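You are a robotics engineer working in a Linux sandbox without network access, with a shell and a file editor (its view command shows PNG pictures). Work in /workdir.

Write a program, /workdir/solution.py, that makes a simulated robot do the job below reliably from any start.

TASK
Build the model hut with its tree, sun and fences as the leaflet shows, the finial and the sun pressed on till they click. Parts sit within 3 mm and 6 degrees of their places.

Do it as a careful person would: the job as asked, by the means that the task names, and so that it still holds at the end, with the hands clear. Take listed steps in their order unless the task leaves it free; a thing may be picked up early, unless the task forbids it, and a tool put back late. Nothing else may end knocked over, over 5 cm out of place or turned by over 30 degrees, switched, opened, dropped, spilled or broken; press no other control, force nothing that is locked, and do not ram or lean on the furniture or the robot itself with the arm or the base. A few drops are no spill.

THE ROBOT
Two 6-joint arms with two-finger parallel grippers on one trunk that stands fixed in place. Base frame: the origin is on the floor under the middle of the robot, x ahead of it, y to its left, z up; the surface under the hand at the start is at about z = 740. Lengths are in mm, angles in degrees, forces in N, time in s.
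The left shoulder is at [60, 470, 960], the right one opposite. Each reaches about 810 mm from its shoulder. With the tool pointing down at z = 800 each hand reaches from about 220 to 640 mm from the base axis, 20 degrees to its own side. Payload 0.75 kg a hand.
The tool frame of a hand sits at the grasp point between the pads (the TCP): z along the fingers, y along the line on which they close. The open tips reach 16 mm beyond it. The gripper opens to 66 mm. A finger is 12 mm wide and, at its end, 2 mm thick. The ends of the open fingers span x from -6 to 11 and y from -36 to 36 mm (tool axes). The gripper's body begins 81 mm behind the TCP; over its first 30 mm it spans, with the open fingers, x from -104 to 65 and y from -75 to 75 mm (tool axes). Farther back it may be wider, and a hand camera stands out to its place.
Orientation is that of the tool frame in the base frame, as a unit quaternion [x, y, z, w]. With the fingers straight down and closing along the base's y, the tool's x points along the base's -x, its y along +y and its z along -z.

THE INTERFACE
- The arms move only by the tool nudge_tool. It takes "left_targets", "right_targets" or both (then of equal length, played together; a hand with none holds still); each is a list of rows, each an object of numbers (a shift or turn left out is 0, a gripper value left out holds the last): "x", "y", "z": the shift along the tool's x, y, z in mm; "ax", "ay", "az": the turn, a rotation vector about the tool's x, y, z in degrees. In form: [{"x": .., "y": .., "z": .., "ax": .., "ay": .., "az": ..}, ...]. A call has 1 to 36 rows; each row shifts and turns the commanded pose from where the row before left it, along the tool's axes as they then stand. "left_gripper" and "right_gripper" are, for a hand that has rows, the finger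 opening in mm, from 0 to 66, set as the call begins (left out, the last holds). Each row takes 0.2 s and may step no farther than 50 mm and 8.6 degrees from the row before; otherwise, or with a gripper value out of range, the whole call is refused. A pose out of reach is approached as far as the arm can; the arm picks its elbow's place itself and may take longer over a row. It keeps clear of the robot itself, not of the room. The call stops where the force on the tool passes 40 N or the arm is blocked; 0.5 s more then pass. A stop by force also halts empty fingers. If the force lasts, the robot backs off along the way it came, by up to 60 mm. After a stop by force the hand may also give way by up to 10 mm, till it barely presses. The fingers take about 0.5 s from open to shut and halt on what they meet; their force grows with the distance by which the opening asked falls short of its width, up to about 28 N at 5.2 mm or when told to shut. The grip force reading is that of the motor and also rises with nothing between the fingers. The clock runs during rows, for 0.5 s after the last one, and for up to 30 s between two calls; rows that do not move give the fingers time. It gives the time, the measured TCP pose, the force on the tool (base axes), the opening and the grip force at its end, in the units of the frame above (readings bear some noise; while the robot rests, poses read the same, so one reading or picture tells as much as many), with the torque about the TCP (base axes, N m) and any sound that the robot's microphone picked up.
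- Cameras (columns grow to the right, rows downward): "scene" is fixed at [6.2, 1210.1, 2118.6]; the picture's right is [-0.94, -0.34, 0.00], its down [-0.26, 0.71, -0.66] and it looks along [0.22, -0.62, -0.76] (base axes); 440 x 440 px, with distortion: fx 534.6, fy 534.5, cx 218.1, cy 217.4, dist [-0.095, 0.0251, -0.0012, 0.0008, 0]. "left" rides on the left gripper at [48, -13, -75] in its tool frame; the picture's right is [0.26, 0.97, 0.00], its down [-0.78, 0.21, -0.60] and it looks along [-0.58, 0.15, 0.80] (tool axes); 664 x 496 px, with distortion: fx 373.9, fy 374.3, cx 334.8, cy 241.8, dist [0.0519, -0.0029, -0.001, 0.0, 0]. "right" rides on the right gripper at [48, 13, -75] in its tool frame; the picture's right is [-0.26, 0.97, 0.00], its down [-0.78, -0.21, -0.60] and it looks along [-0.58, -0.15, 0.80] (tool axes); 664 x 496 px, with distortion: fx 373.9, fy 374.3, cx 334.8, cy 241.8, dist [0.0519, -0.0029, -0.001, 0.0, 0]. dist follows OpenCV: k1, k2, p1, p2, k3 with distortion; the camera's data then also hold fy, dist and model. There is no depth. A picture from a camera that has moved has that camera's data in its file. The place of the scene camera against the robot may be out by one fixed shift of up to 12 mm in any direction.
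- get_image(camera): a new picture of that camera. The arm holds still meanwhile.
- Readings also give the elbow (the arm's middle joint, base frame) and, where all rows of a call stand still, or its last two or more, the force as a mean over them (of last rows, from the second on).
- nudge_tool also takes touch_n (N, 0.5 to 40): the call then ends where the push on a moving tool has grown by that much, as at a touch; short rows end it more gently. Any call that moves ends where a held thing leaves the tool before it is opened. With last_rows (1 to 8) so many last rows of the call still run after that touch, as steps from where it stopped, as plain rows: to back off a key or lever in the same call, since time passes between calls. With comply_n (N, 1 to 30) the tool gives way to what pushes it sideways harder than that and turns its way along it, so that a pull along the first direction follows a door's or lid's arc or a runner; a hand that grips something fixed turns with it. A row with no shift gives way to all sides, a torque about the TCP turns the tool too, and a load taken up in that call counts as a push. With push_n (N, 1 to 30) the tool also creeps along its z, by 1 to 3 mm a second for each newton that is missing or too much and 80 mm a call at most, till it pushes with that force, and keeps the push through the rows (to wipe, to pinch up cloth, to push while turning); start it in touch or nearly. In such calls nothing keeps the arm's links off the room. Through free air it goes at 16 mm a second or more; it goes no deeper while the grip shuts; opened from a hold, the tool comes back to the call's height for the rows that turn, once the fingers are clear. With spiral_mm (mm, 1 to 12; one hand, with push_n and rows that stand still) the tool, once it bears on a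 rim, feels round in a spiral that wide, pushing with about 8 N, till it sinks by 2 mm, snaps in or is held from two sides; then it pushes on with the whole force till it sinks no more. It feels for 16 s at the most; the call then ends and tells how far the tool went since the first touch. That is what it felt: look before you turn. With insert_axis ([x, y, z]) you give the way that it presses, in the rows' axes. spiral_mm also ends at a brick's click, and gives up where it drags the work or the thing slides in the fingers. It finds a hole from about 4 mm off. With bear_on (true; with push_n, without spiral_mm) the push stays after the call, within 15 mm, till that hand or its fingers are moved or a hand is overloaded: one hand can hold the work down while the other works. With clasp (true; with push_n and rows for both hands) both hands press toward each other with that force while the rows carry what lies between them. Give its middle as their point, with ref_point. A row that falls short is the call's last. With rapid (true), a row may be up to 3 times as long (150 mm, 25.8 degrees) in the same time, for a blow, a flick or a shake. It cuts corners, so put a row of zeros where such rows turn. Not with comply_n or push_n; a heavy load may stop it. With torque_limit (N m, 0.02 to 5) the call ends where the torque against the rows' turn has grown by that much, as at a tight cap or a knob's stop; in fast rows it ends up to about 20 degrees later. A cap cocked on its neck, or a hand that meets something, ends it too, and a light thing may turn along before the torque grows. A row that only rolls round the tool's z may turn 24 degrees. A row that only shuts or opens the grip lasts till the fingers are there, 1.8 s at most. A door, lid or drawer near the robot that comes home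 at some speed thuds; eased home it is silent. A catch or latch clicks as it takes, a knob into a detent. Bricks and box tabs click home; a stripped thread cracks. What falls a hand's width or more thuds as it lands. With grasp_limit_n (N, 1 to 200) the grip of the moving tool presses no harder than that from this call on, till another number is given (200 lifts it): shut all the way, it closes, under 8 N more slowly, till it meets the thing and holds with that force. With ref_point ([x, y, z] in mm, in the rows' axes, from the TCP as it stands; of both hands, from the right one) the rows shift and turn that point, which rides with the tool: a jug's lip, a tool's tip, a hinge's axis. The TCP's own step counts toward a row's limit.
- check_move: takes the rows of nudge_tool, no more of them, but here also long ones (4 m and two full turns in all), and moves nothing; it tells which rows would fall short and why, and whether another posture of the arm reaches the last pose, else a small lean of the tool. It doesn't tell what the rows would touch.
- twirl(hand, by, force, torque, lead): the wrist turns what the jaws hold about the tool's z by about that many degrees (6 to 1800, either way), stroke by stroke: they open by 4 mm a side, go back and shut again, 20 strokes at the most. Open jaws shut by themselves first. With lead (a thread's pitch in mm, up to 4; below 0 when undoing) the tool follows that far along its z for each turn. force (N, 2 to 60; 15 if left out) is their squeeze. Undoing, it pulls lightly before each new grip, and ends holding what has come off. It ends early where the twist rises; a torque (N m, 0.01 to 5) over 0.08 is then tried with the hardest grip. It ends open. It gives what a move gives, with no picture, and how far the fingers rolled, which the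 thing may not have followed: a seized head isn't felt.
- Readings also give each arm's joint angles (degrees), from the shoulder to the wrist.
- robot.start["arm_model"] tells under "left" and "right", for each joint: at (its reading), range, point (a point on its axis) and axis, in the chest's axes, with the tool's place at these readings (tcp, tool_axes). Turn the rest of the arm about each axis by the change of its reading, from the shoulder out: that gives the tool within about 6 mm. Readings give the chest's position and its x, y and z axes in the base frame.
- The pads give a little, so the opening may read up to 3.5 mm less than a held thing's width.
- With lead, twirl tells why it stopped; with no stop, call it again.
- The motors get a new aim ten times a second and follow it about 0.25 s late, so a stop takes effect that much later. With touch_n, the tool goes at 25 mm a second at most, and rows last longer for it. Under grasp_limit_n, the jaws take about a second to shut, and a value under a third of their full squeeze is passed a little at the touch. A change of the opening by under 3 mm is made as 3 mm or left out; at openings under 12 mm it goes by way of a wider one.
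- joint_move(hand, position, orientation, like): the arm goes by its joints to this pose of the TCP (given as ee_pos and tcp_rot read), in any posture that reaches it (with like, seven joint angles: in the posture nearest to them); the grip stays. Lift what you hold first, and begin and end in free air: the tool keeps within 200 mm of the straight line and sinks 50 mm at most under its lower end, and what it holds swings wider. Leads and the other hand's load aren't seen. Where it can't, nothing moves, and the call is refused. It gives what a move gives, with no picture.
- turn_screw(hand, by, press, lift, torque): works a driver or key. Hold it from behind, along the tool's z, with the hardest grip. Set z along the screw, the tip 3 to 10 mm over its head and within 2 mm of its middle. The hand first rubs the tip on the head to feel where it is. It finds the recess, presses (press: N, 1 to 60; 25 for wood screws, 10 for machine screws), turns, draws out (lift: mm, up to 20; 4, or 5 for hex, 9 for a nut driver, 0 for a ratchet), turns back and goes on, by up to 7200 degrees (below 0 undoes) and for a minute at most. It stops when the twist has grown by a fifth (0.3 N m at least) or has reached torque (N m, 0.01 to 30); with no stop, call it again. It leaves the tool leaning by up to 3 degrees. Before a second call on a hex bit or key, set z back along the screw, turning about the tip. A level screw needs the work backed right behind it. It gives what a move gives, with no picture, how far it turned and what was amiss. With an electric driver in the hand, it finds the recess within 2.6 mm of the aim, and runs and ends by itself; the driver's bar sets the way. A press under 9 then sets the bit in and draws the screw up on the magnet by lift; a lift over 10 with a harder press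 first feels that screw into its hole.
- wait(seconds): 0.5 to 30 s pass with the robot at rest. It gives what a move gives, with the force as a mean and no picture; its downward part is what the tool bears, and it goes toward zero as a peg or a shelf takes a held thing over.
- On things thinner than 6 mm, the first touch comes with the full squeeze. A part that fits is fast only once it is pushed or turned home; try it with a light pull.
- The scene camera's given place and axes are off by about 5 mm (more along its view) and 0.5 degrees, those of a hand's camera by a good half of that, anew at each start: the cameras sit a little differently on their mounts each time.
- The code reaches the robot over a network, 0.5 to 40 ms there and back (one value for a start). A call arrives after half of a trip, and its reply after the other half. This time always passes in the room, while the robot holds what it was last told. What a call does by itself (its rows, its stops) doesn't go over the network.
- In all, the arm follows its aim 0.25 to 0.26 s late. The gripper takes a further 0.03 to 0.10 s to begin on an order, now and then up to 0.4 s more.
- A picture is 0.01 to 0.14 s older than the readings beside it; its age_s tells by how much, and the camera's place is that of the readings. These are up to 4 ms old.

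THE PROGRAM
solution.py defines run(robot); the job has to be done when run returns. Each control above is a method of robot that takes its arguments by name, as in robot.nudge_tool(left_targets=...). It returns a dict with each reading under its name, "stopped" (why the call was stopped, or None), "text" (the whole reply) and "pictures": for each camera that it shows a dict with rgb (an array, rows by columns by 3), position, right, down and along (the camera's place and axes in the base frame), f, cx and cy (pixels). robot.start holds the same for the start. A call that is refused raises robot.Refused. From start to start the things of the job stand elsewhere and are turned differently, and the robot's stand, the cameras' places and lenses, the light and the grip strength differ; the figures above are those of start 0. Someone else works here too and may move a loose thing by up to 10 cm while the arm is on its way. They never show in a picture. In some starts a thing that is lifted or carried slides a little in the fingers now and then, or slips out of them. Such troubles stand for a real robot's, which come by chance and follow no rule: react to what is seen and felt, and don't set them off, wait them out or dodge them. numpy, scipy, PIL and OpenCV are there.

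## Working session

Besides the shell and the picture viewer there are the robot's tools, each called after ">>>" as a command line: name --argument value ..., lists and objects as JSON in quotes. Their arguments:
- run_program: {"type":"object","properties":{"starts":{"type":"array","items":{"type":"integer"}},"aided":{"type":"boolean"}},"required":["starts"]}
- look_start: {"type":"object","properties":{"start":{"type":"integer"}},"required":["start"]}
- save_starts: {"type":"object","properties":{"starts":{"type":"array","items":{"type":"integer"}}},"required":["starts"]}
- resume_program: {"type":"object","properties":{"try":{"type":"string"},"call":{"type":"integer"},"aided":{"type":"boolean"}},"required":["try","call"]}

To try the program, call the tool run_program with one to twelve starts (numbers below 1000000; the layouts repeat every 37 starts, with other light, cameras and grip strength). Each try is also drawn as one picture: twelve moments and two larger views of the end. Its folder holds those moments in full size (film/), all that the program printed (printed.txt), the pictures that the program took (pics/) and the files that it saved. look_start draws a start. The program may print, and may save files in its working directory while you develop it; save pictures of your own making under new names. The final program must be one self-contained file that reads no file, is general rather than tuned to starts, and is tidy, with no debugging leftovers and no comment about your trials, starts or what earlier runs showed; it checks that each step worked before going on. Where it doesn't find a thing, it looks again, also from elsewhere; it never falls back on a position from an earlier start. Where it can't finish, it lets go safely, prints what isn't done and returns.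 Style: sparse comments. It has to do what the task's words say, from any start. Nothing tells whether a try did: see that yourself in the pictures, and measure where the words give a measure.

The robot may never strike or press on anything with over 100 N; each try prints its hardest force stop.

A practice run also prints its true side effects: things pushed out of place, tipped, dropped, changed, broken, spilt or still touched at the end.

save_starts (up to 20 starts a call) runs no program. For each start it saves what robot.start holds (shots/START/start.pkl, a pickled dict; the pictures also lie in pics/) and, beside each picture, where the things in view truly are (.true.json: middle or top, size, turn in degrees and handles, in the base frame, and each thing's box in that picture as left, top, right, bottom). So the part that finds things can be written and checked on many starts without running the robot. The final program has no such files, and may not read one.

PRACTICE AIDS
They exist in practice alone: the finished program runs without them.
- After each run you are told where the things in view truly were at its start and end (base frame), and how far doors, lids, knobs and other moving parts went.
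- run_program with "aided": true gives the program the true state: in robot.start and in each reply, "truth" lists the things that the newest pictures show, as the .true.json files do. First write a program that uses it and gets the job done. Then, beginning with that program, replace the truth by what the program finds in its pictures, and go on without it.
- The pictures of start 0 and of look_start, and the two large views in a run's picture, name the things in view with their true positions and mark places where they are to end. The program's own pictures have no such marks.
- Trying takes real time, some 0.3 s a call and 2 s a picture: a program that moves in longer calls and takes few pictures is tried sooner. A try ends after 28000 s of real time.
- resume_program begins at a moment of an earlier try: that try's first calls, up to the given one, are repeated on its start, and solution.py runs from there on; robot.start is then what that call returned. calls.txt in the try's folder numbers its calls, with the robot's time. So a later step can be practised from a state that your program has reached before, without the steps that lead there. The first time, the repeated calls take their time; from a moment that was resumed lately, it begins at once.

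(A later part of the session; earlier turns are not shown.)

```bash
cd /workdir; cat src/b_parts.py src/d_vision.py
```

```text
# ---------------------------------------------------------------- the kit

HUT = np.array([-22.0, 18.0])
POLE_AT, TREE_AT = (-128, 72), (108, 40)


def cap(r, z0, z1, n=6):
    centre = (z1 ** 2 - r ** 2 - z0 ** 2) / (2 * (z1 - z0))
    radius = math.hypot(r, z0 - centre)
    a = np.linspace(math.asin((z0 - centre) / radius), np.pi / 2, n)
    return list(np.c_[radius * np.cos(a), centre + radius * np.sin(a)])


def peg(r, z0, z1, bevel=1.0):
    return [(r, z0), (r, z1 - bevel), (r - bevel, z1), (0, z1)]


def lawn_shape():
    shape = Shape('lawn').prism(rect(300, 200), -26, 0, bottom=False)
    for a in (-1, 1):
        for b in (-1, 1):
            shape.outline(rect(20.8, 20.8, *(HUT + (42 * a, 42 * b))), 0, hole=True)
        shape.outline(rect(62.8, 6.8, HUT[0] + 56 * a, -80), 0, hole=True)
    shape.outline(circle(6.4, *POLE_AT), 0, hole=True).outline(circle(9.4, *TREE_AT), 0, hole=True)
    path = np.array([(21.3, -98.2), (12.7, -60.3), (10.3, -27.9)])
    return shape.outline(np.r_[path, path[::-1] * (-1, 1)] + (HUT[0], 0), 0.2)


def post_shape():
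    h, g, d = 10, 3.6, 4.9
    outline = [(-h, -h), (-g, -h), (-g, -d), (g, -d), (g, -h), (h, -h), (h, -g), (d, -g), (d, g), (h, g), (h, h), (-h, h)]
    return Shape('brown', 0.4).prism(np.array(outline), 12, 82, bottom=False).prism(rect(2 * h, 2 * h), 0, 12, top=False)


def wall_shape(half=0, sill=0, lintel=0, w=36.4, h=69.3, t=6, bevel=1.0):
    outlines, pieces = [span(-w, w, 0, h)], [span(-w, w, lintel, h)]
    if half:
        pieces += [span(-w, -half, 0, h), span(half, w, 0, h)]
        opening = span(-half, half, sill, lintel)[[0, 3, 2, 1]]
        if sill:
            outlines.append(opening)
            pieces.append(span(-w, w, 0, sill))
        else:
            outlines = [np.r_[opening, outlines[0][[1, 2, 3, 0]]]]
    return Shape('yellow', bevel).plate(outlines, pieces, t)


def fence_shape():
    pickets = [np.array([(5.5, 14), (5.5, 39.5), (0, 45), (-5.5, 39.5), (-5.5, 14)]) + (x, 0) for x in (25.5, 8.5, -8.5, -25.5)]
    outline = np.vstack([[(-31, 0), (31, 0)], np.vstack(pickets)[1:-1]])
    return Shape('white', 0.3).plate([outline], pickets + [span(-31, 31, 0, 14), span(-31, 31, 29, 34)])


def turned(colour, profile, sharp=(), bore=0):
    shape = Shape(colour).lathe(profile, sharp)
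    return shape.outline(circle(bore), 0, -1, hole=True) if bore else shape


class Kind:
    """turns: how many ways round it looks the same (0 for all); holds: height, direction and width of each grip;
    seen: the support that a picture must give it; hollow: only its hole tells which way up it lies."""

    def __init__(self, name, shape, turns, holds=(), seen=0.55, hollow=False):
        self.name, self.shape, self.turns, self.holds, self.seen, self.hollow = name, shape, turns, holds, seen, hollow
        self.spins = [turn(rz(a)) for a in range(0, 360, 360 // turns if turns else 15)]


LEAFLET = Shape('white').block(np.vstack([level(rect(200, 440, 98), 0), level(rect(50, 440, 173), 262)]))
WALL_HOLDS = [(52, 0, 6), (60, 0, 6)]
LAWN = Kind('lawn', lawn_shape(), 1, seen=0.72)
TRAY = Kind('tray', Shape('wood').prism(rect(300, 250), -18, 0, bottom=False), 2)
POST = Kind('post', post_shape(), 1, [(z, a, 20) for z in (50, 62, 72) for a in (0, 90, 180, 270)])
PLAIN_WALL = Kind('plain wall', wall_shape(), 2, WALL_HOLDS)
DOOR_WALL = Kind('door wall', wall_shape(12, 0, 41.5), 2, WALL_HOLDS[1:])
WINDOW_WALL = Kind('window wall', wall_shape(13.2, 20.6, 48.2), 2, WALL_HOLDS[1:])
FENCE = Kind('fence', fence_shape(), 2, [(30, 0, 6, x) for x in (-8.5, 8.5)] + [(35, 0, 6, x) for x in (-25.5, 25.5)] + [(31, 90, 62)])
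LARGE_ROOF = Kind('large roof', turned('red', [(0, 0), (76, 0), (71.4, 20.5), (0, 20.5)], (1, 2)).lathe(peg(18.4, 20.5, 36.5), (2,))
                  .lathe([(0, -7.5), (38.5, -7.5), (38.5, 0)], (1,)),
                  0, [(34.5, 0, 37)])
MEDIUM_ROOF = Kind('medium roof', turned('red', [(0, 0), (70.1, 0), (70.6, 1.3), (52.4, 22.8), (0, 22.8)], (1, 3), 18.7)
                   .lathe(peg(11.65, 22.8, 37.1), (2,)), 0, [(35, 0, 23)])
SMALL_ROOF = Kind('small roof', turned('red', [(0, 0), (51.2, 0), (51.5, 1), (47.1, 5), (40.5, 10), (32.3, 14), (23, 17), (10, 19.5), (0, 20)], (1,), 12.4)
                  .lathe(peg(6.2, 19.5, 34.9), (2,)), 0, [(33, 0, 12)])
FINIAL = Kind('finial', turned('cream', [(0, 0), (10.8, 0), (12, 0.9), (12, 13.9), (7.6, 22), (0, 27)], (1,), 6.7),
              0, [(15, 0, 24)], hollow=True)
POLE = Kind('pole', turned('blue', [(0, 0), (5.4, 0), (6, 0.6), (6, 139), (0, 139)], (3,)).lathe(peg(3.5, 139, 151), painted=False),
            0, [(70, 0, 12), (95, 0, 12), (120, 0, 12)])
TRUNK = Kind('trunk', turned('brown', [(0, 0), (8.4, 0), (9, 0.6), (9, 74.2), (0, 74.2)], (3,)).lathe(peg(5, 74.2, 111), painted=False),
             0, [(55, 0, 18), (65, 0, 18)])
LARGE_CROWN = Kind('large crown', turned('leaf', [(0, 0), (19, 0), (26.4, 2), (27.8, 8), (27.8, 14), (26.7, 20.7), (5.8, 22), (0, 22)], (5,), 5.3)
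                   .outline(circle(5.3), 22, hole=True), 0, [(14, 0, 55)])
SMALL_CROWN = Kind('small crown', turned('leaf', [(0, 0), (17, 0), (20, 1.7), (21, 4.5), (21, 13.5), (17.2, 21.7), (8.1, 26.6), (0, 27.3)], (), 5.35),
                   0, [(13, 0, 42)], hollow=True)
SUN = Kind('sun', turned('orange', [(0, 0)] + cap(10.5, 0, 30.3, 14), (1,), 3.9), 0, [(13.3, 0, 34)], hollow=True)

# Where the kit's trays keep each part: kind, tray, place on the tray, yaw.
PACKING = ([(POST, 'left', (-108, y, -10), 0) for y in (-84, -28, 28, 84)]
           + [(PLAIN_WALL, 'left', (105, y, -10), 90) for y in (-55, 55)]
           + [(DOOR_WALL, 'left', (30, 55, -10), 90), (WINDOW_WALL, 'left', (30, -55, -10), 90)]
           + [(FENCE, 'left', (-42, y, -10), 90) for y in (-55, 55)]
           + [(POLE, 'left', (67.5, 0, -12), 0), (SUN, 'left', (-4, 0, 0), 0),
              (LARGE_ROOF, 'right', (74.6, 46.6, 0), 0), (MEDIUM_ROOF, 'right', (-79.9, 54.6, 0), 0),
              (SMALL_ROOF, 'right', (-97.4, -73.4, 0), 0), (FINIAL, 'right', (-7.6, -51.7, 0), 0),
              (TRUNK, 'right', (-7.6, -99.9, -12), 0), (LARGE_CROWN, 'right', (50.5, -87.9, 0), 0),
              (SMALL_CROWN, 'right', (110, -88, 0), 0)])


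class Seat:
    """A part's place on the lawn. depth: how far it slides in; on: the seats that carry it;
    half and tilt: the half size of the face that goes first, and how to tip it along x and y so that one corner leads."""

    def __init__(self, kind, at, z, yaw, depth, half, tilt, on=()):
        self.kind, self.T, self.depth, self.on = kind, frame((*at, z), rz(yaw)), depth, on
        self.half, self.tilt = np.broadcast_to(half, 2), np.broadcast_to(tilt, 2)
        self.over_peg = len(on) == 1
        self.clicks = kind in (FINIAL, SUN)


# In the order of the leaflet's steps.
SEATS = ([Seat(POST, HUT + at, -12, yaw, 12, 10, 7) for at, yaw in (((-42, 42), 0), ((42, 42), -90), ((-42, -42), 90), ((42, -42), 180))]
         + [Seat(kind, HUT + at, 0, yaw, 70, (36.4, 3), (3.5, 0), on) for kind, at, yaw, on in (
             (PLAIN_WALL, (0, 42), 0, (0, 1)), (PLAIN_WALL, (-42, 0), 90, (0, 2)),
             (DOOR_WALL, (0, -42), 0, (2, 3)), (WINDOW_WALL, (42, 0), 90, (1, 3)))]
         + [Seat(LARGE_ROOF, HUT, 70, 0, 6.8, 38.5, 0, (4, 5, 6, 7)),
            Seat(MEDIUM_ROOF, HUT, 90.5, 0, 16, 18.4, 0, (8,)),
            Seat(SMALL_ROOF, HUT, 113.3, 0, 14.3, 11.7, 0, (9,)),
            Seat(FINIAL, HUT, 132.5, 0, 15.7, 6.2, 0, (10,)),
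            Seat(POLE, POLE_AT, -12, 0, 12, 6, 10), Seat(TRUNK, TREE_AT, -12, 0, 12, 9, 9),
            Seat(LARGE_CROWN, TREE_AT, 62.2, 0, 36.8, 5, 0, (13,)), Seat(SMALL_CROWN, TREE_AT, 84.2, 0, 14.8, 5, 0, (13,)),
            Seat(SUN, POLE_AT, 127, 0, 12, 3.5, 0, (12,))]
         + [Seat(FENCE, (HUT[0] + x, -80), -10, 0, 10, (31, 3), (2.5, 12)) for x in (56, -56)])
# ---------------------------------------------------------------- pictures

# Hue from and to, saturation from and to, brightness from and to (the table being 1).
COLOURS = {'lawn': [(75, 113, 0.28, 1, 0.15, 9)], 'leaf': [(110, 160, 0.22, 1, 0.15, 9)], 'red': [(-12, 19, 0.22, 1, 0.4, 9)],
           'brown': [(8, 29, 0.27, 0.9, 0.17, 1.6)], 'olive': [(0, 68, 0.25, 0.9, 0.15, 1.3)], 'orange': [(14, 34, 0.52, 1, 0.7, 9), (8, 32, 0.72, 1, 0.2, 9)],
           'wood': [(26, 60, 0.24, 0.58, 0.6, 9)], 'yellow': [(34, 66, 0.53, 1, 0.3, 9), (49, 66, 0.33, 1, 1.3, 9)],
           'blue': [(170, 222, 0.11, 0.7, 0.3, 9)], 'white': [(-60, 300, 0, 0.17, 1.15, 9)], 'pale': [(-60, 300, 0, 0.24, 0.6, 9)],
           'cream': [(15, 75, 0.07, 0.33, 0.8, 9), (-60, 300, 0, 0.1, 1.3, 9)],
           'ivory': [(10, 80, 0.05, 0.5, 0.35, 9)], 'green': [(70, 165, 0.15, 1, 0.08, 9)],
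           'black': [(-60, 300, 0, 0.4, 0, 0.62)]}
# Shade and the lawn's glow shift the colour of a part.
TINTED = {'brown': 'olive', 'white': 'pale', 'cream': 'ivory', 'leaf': 'green'}


class Picture:
    def __init__(self, arm, data):
        self.arm, self.rgb, self.gap = arm, data['rgb'], arm.gap
        self.q = solve(arm.shoulder, camera_pose(data) @ inv(arm.mount))
        self.smooth = cv2.GaussianBlur(self.rgb.astype(np.float32), (0, 0), 0.6)
        self.focal = np.array([data['f'], data.get('fy', data['f'])])
        self.centre = np.array([data['cx'], data['cy']])
        self.distortion = np.array(data.get('dist', [0] * 5), float)
        self.size = np.array(self.rgb.shape[1::-1])
        self.hsv, self.masks = None, {}

    def pose(self):
        return self.arm.pose(self.q) @ self.arm.eye()

    def pixels(self, P):
        z = np.maximum(P[:, 2], 1)
        x, y = P[:, 0] / z, P[:, 1] / z
        r2 = np.minimum(x * x + y * y, 2.5)
        k1, k2, p1, p2, _ = self.distortion
        k = 1 + r2 * (k1 + k2 * r2)
        return np.c_[x * k + 2 * p1 * x * y + p2 * (r2 + 2 * x * x),
                     y * k + p1 * (r2 + 2 * y * y) + 2 * p2 * x * y] * self.focal + self.centre

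    def project(self, P):
        return self.pixels(carry(inv(self.pose()), P))

    def inside(self, uv, margin=4):
        return ((uv > margin) & (uv < self.size - 1 - margin)).all(1)

    def ground(self, uv, z):
        K = np.array([[self.focal[0], 0, self.centre[0]], [0, self.focal[1], self.centre[1]], [0, 0, 1]])
        flat = cv2.undistortPoints(np.asarray(uv, float).reshape(-1, 1, 2), K, self.distortion).reshape(-1, 2)
        T = self.pose()
        rays = level(flat, 1) @ T[:3, :3].T
        return T[:3, 3] + rays * ((z - T[2, 3]) / np.minimum(rays[:, 2], -1e-3))[:, None]

    def table_colour(self):
        uv = np.mgrid[4:self.size[0]:8, 4:self.size[1]:8].reshape(2, -1).T
        P, rgb = self.ground(uv, TABLE), self.smooth[uv[:, 1], uv[:, 0]]
        top = rgb.max(1)
        plain = (P[:, 0] > 320) & (P[:, 0] < 950) & (np.abs(P[:, 1]) < 680) & (top > 72) & (top < 225) & (np.ptp(rgb, axis=1) < 0.2 * top)
        return rgb[plain]

    def mask(self, colour):
        if self.hsv is None:
            table = self.table_colour()
            grey = np.median(table[:, 1]) if len(table) > 150 else 130
            self.hsv = cv2.cvtColor(cv2.GaussianBlur(self.smooth, (0, 0), 0.6)
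                                    / self.arm.balance / np.float32(np.clip(grey, 100, 190)), cv2.COLOR_RGB2HSV)
            self.hsv[..., 0] = (self.hsv[..., 0] + 60) % 360 - 60
        if colour not in self.masks:
            self.masks[colour] = np.max([cv2.inRange(self.hsv, box[::2].copy(), box[1::2].copy()) for box in np.array(COLOURS[colour], float)], 0) // 255
            if colour == 'cream':  # It differs from the trays only by being paler than what is round it.
                saturation = self.hsv[..., 1]
                around = cv2.medianBlur(np.uint8(255 * np.where(self.hsv[..., 0] < 22, 0, saturation).clip(0, 1)), 101) / 255
                self.masks[colour] &= saturation < np.maximum(around - 0.04, 0.22)
        return self.masks[colour]

    def outlines(self, shape, T):
        """The convex outline of each block of a shape, in pixels."""
        T = inv(self.pose()) @ T
        blocks = [carry(T, P) for P in shape.corners]
        return [cv2.convexHull(self.pixels(P[P[:, 2] > 10]).astype(np.float32))[:, 0] for P in blocks if (P[:, 2] > 10).sum() > 2]

    def fingers(self):
        eye = inv(self.arm.eye())
        return [(FINGERS[side], eye @ frame((0, side * self.gap / 2, 0))) for side in (-1, 1)]

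    def profiles(self, image, uv, normal, offsets):
        along = np.c_[-normal[:, 1], normal[:, 0]]
        return sum(cv2.remap(image, ((uv + k * along)[:, None] + offsets[None, :, None] * normal[:, None]).astype(np.float32),
                             None, cv2.INTER_CUBIC, borderMode=cv2.BORDER_REPLICATE) for k in (-1, 0, 1)) / 3

    def sharp_edges(self, marks, reach):
        """For each mark, how far along its normal the nearest strong edge lies (nan for none)."""
        offsets = np.arange(-reach - 1, reach + 1.01, 0.5)
        colour = self.profiles(self.smooth, marks.uv, marks.normal, offsets)
        change = colour[:, 2:] - colour[:, :-2]
        strength = np.where((marks.kind == RIM)[:, None] & (change.sum(2) > 0), 0, norm(change))
        offsets, middle = offsets[1:-1], strength[:, 1:-1]
        peak = (middle >= strength[:, :-2]) & (middle > strength[:, 2:]) & (middle > 5)
        score = np.where(peak, middle ** 0.7 * np.exp(-0.5 * (offsets[1:-1] / (0.7 * reach)) ** 2), 0)
        k, i = score.argmax(1) + 1, np.arange(len(score))
        a, b, c = strength[i, k - 1], strength[i, k], strength[i, k + 1]
        return np.where(score.max(1) > 0, offsets[k] + 0.25 * (a - c) / np.minimum(a - 2 * b + c, -1e-6), np.nan)

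    def colour_edges(self, marks, colour, reach):
        """The same for the place where the colour ends, which can be told from much farther off."""
        offsets = np.arange(-int(reach) - 3.5, int(reach) + 4)
        total = np.cumsum(self.profiles(self.mask(colour).astype(np.float32), marks.uv, marks.normal, offsets), 1)
        drop = (2 * total[:, 3:-3] - total[:, :-6] - total[:, 6:]) / 3
        offsets = offsets[3:-3] + 0.5
        score = np.where(drop > 0.55, drop * np.exp(-0.5 * (offsets / (0.8 * reach)) ** 2), 0)
        return np.where((score.max(1) > 0) & marks.outline & marks.painted, offsets[score.argmax(1)], np.nan)

    def colour_shift(self, marks, colour, reach):
        """The same by the one shift of all marks that best puts the colour inside them."""
        used = marks.outline & marks.painted
        if used.sum() < 8:
            return np.full(marks.count, np.nan)
        uv, normal = (v[used][::1 + used.sum() // 120] for v in (marks.uv, marks.normal))
        depth = np.clip(0.07 * np.sqrt(np.abs(np.linalg.eigvalsh(np.cov(uv.T))[0])), 1.5, 7)
        soft = cv2.GaussianBlur(self.mask(colour).astype(np.float32), (0, 0), depth * 0.7)
        steps = np.linspace(-reach, reach, 2 * int(reach / max(2, depth / 2)) + 1)
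        shifts = np.array(list(itertools.product(steps, steps)))
        inner, outer = (cv2.remap(soft, ((uv + k * normal)[None] + shifts[:, None]).astype(np.float32), None, cv2.INTER_LINEAR,
< truncated lines 252-303 >
... == RIM), 1, 0.3) * np.where(self.alone, 1, 0.2)
        weight = weight * np.where(picture.mask('black')[tuple(outer)] & self.outline, 0.4, 1)
        paint = picture.mask(TINTED.get(colour, colour))[tuple(inner)][self.outline & self.painted]
        return np.average(hit, weights=weight) * (min(1, 0.3 + 1.4 * paint.mean()) if len(paint) > 8 else 1)


def single_out(all_marks):
    """Flags the marks that have another edge so near that the two could be mixed up."""
    uv, normal, outline = (np.concatenate([getattr(m, name) for m in all_marks]) for name in ('uv', 'normal', 'outline'))
    owner = np.concatenate([np.full(m.count, k) for k, m in enumerate(all_marks)])
    pairs = cKDTree(uv).query_pairs(3.6, output_type='ndarray')
    i, j = np.r_[pairs, pairs[:, ::-1]].T
    beside = np.abs(((uv[j] - uv[i]) * normal[i]).sum(1)) > 0.9
    alone = np.ones(len(uv), bool)
    alone[i[(owner[i] != owner[j]) | (beside & (outline[j] | ~outline[i]))]] = False
    for k, marks in enumerate(all_marks):
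        marks.alone = alone[owner == k]


# ---------------------------------------------------------------- the world

FLAT = np.array([1, 1, 0, 0, 0, 1.0])
MODEL_ERROR = np.diag(np.r_[[0.1] * 3, [0.06] * 3] ** 2)


class Body:
    def __init__(self, kind, at=None, parent=None, T=None):
        self.kind, self.shape, self.at, self.parent, self.T = kind, kind.shape, at, parent, T
        self.sure = False

    def pose(self):
        return self.T if self.parent is None else self.parent.pose() @ self.T

    def middle(self):
        return carry(self.pose(), self.shape.middle)

    def misfit(self, T):
        """How far the body is from a pose, as a share of the 3 mm and 6 degrees that are allowed."""
        off = inv(T) @ self.pose()
        turned_by = min(norm(rotvec((off @ spin)[:3, :3])) for spin in self.kind.spins) if self.kind.turns else angle(off[:3, 2], UP)
        return max(norm(carry(off, self.shape.middle) - self.shape.middle) / 3, turned_by / 6)

    def jacobian(self, size):
        J = np.zeros((6, size)) if self.parent is None else self.parent.jacobian(size)
        if self.at:
            J[:, self.at] += adjoint(self.pose())
        return J


class World:
    """A Kalman filter over the errors of both arms and the poses of all things, fed with edges from pictures."""

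    def __init__(self, robot):
        n = len(ARM_SIGMA)
        self.arms = [Arm(side, robot, slice(k * n, (k + 1) * n)) for k, side in enumerate(('left', 'right'))]
        self.arms[0].other, self.arms[1].other = self.arms[1], self.arms[0]
        kinds = [LAWN, TRAY, TRAY] + [entry[0] for entry in PACKING]
        self.bodies = [Body(kind, slice(2 * n + 6 * k, 2 * n + 6 * k + 6)) for k, kind in enumerate(kinds)]
        self.lawn, self.parts = self.bodies[0], self.bodies[3:]
        self.trays = {'left': self.bodies[1], 'right': self.bodies[2]}
        self.size = 2 * n + 6 * len(kinds)
        self.cov = np.diag(np.r_[ARM_SIGMA, ARM_SIGMA, np.zeros(6 * len(kinds))] ** 2)
        self.boards, self.leaflet, self.filled = self.bodies[:3], None, {}

    def known(self):
        return [b for b in self.bodies if b.T is not None]

    def loose(self):
        return [part for part in self.parts if part not in self.filled.values()]

    def carriers(self, seat):
        return [self.filled.get(SEATS[k]) for k in seat.on]

    def neighbours(self, seat):
        return [part for other, part in self.filled.items() if other is not seat and norm((other.T - seat.T)[:2, 3]) < 95]

    def seat_pose(self, seat):
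        """Where a seat is, going by the tops of the parts that carry it."""
        lawn = self.lawn.pose()
        if not seat.on:
            return lawn @ seat.T
        planned, found = [], []
        for k, carrier in zip(seat.on, self.carriers(seat)):
            top = (0, 0, carrier.shape.points[:, 2].max())
            planned.append(carry(SEATS[k].T, top))
            found.append(carry(inv(lawn) @ carrier.pose(), top))
        shift = np.mean(found, 0) - np.mean(planned, 0)
        yaw = wrap(heading(found[1] - found[0]) - heading(planned[1] - planned[0])) if len(seat.on) == 2 else 0
        return lawn @ frame(shift) @ seat.T @ turn(rz(yaw))

    def homes(self, part):
        """The free pockets and seats that could hold a part, each with the board that it belongs to."""
        homes = [(self.trays[tray].pose() @ frame(at, rz(yaw)), self.trays[tray]) for kind, tray, at, yaw in PACKING if kind is part.kind and at[2]]
        homes += [(self.seat_pose(seat), self.lawn) for seat in SEATS if seat.kind is part.kind and all(self.carriers(seat))]
        return [(T, board) for T, board in homes if not any(b.sure and b is not part and b.kind is part.kind and b.misfit(T) < 2 for b in self.parts)]

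    def put(self, body, T, sigma, parent=None, axes=None):
        """Sets a body's pose afresh; sigma is about its own axes, or about those of the frame axes."""
        body.parent, body.T = parent, T if parent is None else inv(parent.pose()) @ T
        self.cov[body.at, :] = self.cov[:, body.at] = 0
        self.loosen(body, sigma, axes)

    def loosen(self, body, sigma, axes=None):
        A = np.eye(6) if axes is None else adjoint(inv(body.pose()) @ axes)
        self.cov[body.at, body.at] += A @ np.diag(np.square(sigma)) @ A.T

    def respin(self, body, spin):
        """Turns a body's axes by a spin that leaves its looks the same."""
        body.T = body.T @ spin
        A = np.eye(self.size)
        A[body.at, body.at] = adjoint(inv(spin))
        self.cov = A @ self.cov @ A.T

    def spread(self, body, other=None):
        """Standard deviations of a body's pose in its own axes, against another body or arm."""
        J = body.jacobian(self.size) - (0 if other is None else other.jacobian(self.size))
        J = adjoint(inv(body.pose())) @ J
        return np.sqrt(np.maximum(np.diag(J @ self.cov @ J.T), 0))

    def save(self):
        return [a.par.copy() for a in self.arms], [(b.parent, b.T) for b in self.bodies], self.cov.copy()

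    def restore(self, saved, shift=None):
        for arm, par in zip(self.arms, saved[0]):
            arm.par = par + (0 if shift is None else shift[arm.at])
        for body, (parent, T) in zip(self.bodies, saved[1]):
            body.parent, body.T = parent, T if shift is None or T is None else T @ twist(shift[body.at])
        self.cov = saved[2].copy()

    def drift(self, arm, q):
        keep = math.exp(-norm(q - arm.seen_from) / 30)
        at = slice(arm.at.start + DRIFT.start, arm.at.start + DRIFT.stop)
        self.cov[at, :] *= keep
        self.cov[:, at] *= keep
        self.cov[at, at] += np.diag((1 - keep ** 2) * ARM_SIGMA[DRIFT] ** 2)
        arm.par[DRIFT] *= keep
        arm.seen_from = q

    def screens(self, picture, bodies):
        back = inv(picture.pose())
        shapes = [(b.shape, b.pose()) for b in self.known() if b.sure or b in self.boards or b in bodies]
        return [(shape, back @ T) for shape, T in shapes + picture.arm.other.shapes()] + picture.fingers()

    def marks(self, picture, body, screens):
        T = inv(picture.pose()) @ body.pose()
        direction = unit(carry(T, body.shape.middle))
        half = math.asin(min(1, body.shape.radius / norm(carry(T, body.shape.middle)))) / DEG
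        near = []
        for shape, S in screens:
            middle = carry(S, shape.middle)
            if norm(middle) < shape.radius or angle(middle, direction) < half + math.asin(shape.radius / norm(middle)) / DEG:
                near.append((shape, S))
        sunk = -body.T[2, 3] if body.parent in self.boards else 0
        return Marks(picture, body.shape, T, near if body.at else [], sunk + 3 if sunk > 5 else -np.inf)

    def sightings(self, picture, bodies):
        arm = picture.arm
        camera = arm.jacobian(self.size, picture.q)
        camera[:, arm.at.start + MOUNT.start:arm.at.start + MOUNT.stop] = adjoint(picture.pose())
        screens = self.screens(picture, bodies)
        found = [(body, self.marks(picture, body, screens)) for body in bodies]
        found = [(body, marks) for body, marks in found if marks.count >= 10]
        if found:
            single_out([marks for _, marks in found])
        return [(body, marks, adjoint(inv(body.pose())) @ (body.jacobian(self.size) - camera)) for body, marks in found]

    def align(self, picture, bodies):
        saved, shift, gain = self.save(), np.zeros(self.size), np.eye(self.size)
        doubt = {}
        for body, marks, J in self.sightings(picture, bodies):
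            doubt[body] = 3 * np.percentile(np.sqrt(np.abs((marks.rows @ (J @ self.cov @ J.T) * marks.rows).sum(1))), 80)
        widest = max(doubt.values(), default=0)
        for limit in (70, 20, 13, 9, 6, 4, 3, 2, 2):
            if not doubt or (widest < 9 if limit == 70 else limit > max(4, widest / 2)):
                continue
            terms = []
            for body, marks, J in self.sightings(picture, doubt):
                reach = max(2, min(limit, math.ceil(doubt[body])))
                if reach <= 4:
                    offset = np.where(marks.alone, picture.sharp_edges(marks, reach), np.nan)
                elif limit == 70:
                    offset, reach = picture.colour_shift(marks, body.shape.colour, reach), max(5, reach / 2)
                else:
                    offset = picture.colour_edges(marks, body.shape.colour, reach)
                found = np.isfinite(offset)
                terms.append((marks.rows[found], offset[found] + marks.rows[found] @ (J @ shift), J, reach, marks.blur[found]))
            for scale in (1, 0.5, 0.25, 0.25):
                H, g = np.zeros((self.size, self.size)), np.zeros(self.size)
                for rows, offset, J, reach, blur in terms:
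                    miss = (offset - rows @ (J @ shift)) / np.hypot(scale * reach, blur)
                    weight = 1 / (1 + miss ** 2) / (max(0.6, reach / 2.5) ** 2 + 4 * blur ** 2)
                    h = rows.T @ (rows * weight[:, None])
                    soften = np.linalg.inv(np.eye(6) + h @ MODEL_ERROR)
                    H += J.T @ soften @ h @ J
                    g += J.T @ soften @ rows.T @ (weight * offset)
                gain = np.eye(self.size) + saved[2] @ H
                shift = np.linalg.solve(gain, saved[2] @ g)
            self.restore(saved, shift)
        cov = np.linalg.solve(gain, saved[2])
        self.cov = (cov + cov.T) / 2
        return {body: marks.support(picture, body.shape.colour) for body, marks, _ in self.sightings(picture, doubt)}

    def update(self, picture, bodies):
        """Fits the bodies to the picture, leaving out those that it does not bear out; gives each one's support."""
        self.drift(picture.arm, picture.q)
        self.drift(picture.arm.other, picture.arm.other.q)
        saved, bodies, support = self.save(), [b for b in bodies if b.T is not None], {}
        while bodies:
            result = self.align(picture, bodies)
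            support.update(result)
            good = [b for b in result if result[b] >= b.kind.seen]
            if len(good) == len(result):
                break
            self.restore(saved)
            bodies = good
        return support

    def see_fingers(self, picture):
        arm = picture.arm
        now, arm.q = arm.q, picture.q
        fingers = [Body(Kind('finger', FINGERS[side], 1), None, arm, frame((0, side * picture.gap / 2, 0))) for side in (-1, 1)]
        saved = self.save()
        good = min(self.align(picture, fingers).values(), default=0) > 0.85
        if not good:
            self.restore(saved)
        arm.q = now
        return good

    def attempt(self, picture, body, T, sigma):
        """Tries a guess at a body's pose against a picture; gives the support and the state that goes with it."""
        saved = self.save()
        self.put(body, T, sigma)
        support = self.align(picture, [body]).get(body, 0)
        result = self.save()
        self.restore(saved)
        return support, result

    def plan_view(self, pictures, z, colours):
        """Votes of the pictures over a 4 mm grid at height z: the sum of the weights of the colours seen there."""
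        grid = np.mgrid[150:800:4, -800:800:4]
        P, votes, count = level(grid.reshape(2, -1).T, z), 0, 1e-3
        for picture in pictures:
            uv = picture.project(P).round().astype(int)
            inside = picture.inside(uv, 0)
            u, v = uv[inside].T
            vote, seen = np.zeros((2, len(P)))
            seen[inside] = 1 - picture.mask('black')[v, u]
            vote[inside] = sum(weight * picture.mask(colour)[v, u].astype(float) for colour, weight in colours.items()) - 1
            votes, count = votes + vote * seen, count + seen
        return (votes / count).reshape(grid.shape[1:]).astype(np.float32), grid

    def best_place(self, pictures, box, z, colours, yaws, side, open_behind=False):
        """Where the box holds the most votes and has the fewest round it."""
        votes, grid = self.plan_view(pictures, z, colours)
        patch = np.mgrid[-248:249:4, -248:249:4].transpose(1, 2, 0)
        best = (-np.inf,)
        for yaw in yaws:
            local = patch @ rz(yaw)[:2, :2]
            outside = np.maximum(box[:2] - local, local - box[2:]).max(2)
            border = (outside < 24) & ((local[..., 0] < box[2]) | (not open_behind))
            template = np.where(outside < 0, 1, np.where(border, -1, 0)).astype(np.float32)
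            score = cv2.filter2D(votes, -1, template, borderType=cv2.BORDER_CONSTANT) - 1e4 * (grid[1] * side < 0)
            at = np.unravel_index(score.argmax(), score.shape)
            best = max(best, (score[at], grid[0][at], grid[1][at], yaw))
        return frame((best[1], best[2], z), rz(best[3]))

    def find_board(self, board, pictures):
        if board is self.lawn:
            search = TABLE + 26, {'lawn': 2}, range(0, 180, 5), 0
        else:
            search = TABLE + 18, {'wood': 2, 'yellow': 1.2, 'red': 1.2, 'leaf': 1.2, 'brown': 0.6}, range(-30, 31, 3), pictures[0].arm.sign
        half = board.shape.points.max(0)[:2]
        place = self.best_place(pictures, np.r_[-half, half], *search)
        guesses = [place, place @ turn(rz(180))] if board is self.lawn else [place]
        doubt = 8 + 3 * self.spread(Body(board.kind, None, pictures[0].arm, EYE))[3:].max()
        results = [self.attempt(picture, board, T, FLAT * (doubt, doubt, 0, 0, 0, 4)) for T in guesses for picture in pictures
                   if picture.inside(picture.project(T[None, :3, 3]), 20).all() and (board.T is None or T[:3, 0] @ board.T[:3, 0] > 0)]
        support, state = max(results, key=lambda r: r[0], default=(0, None))
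        if support >= board.kind.seen:
            self.restore(state)

    def find_leaflet(self, pictures):
        self.leaflet = LEAFLET, self.best_place(pictures, np.array([0, -216, 24, 216]), TABLE, {'white': 2}, range(-20, 21, 2), 0, True)
```

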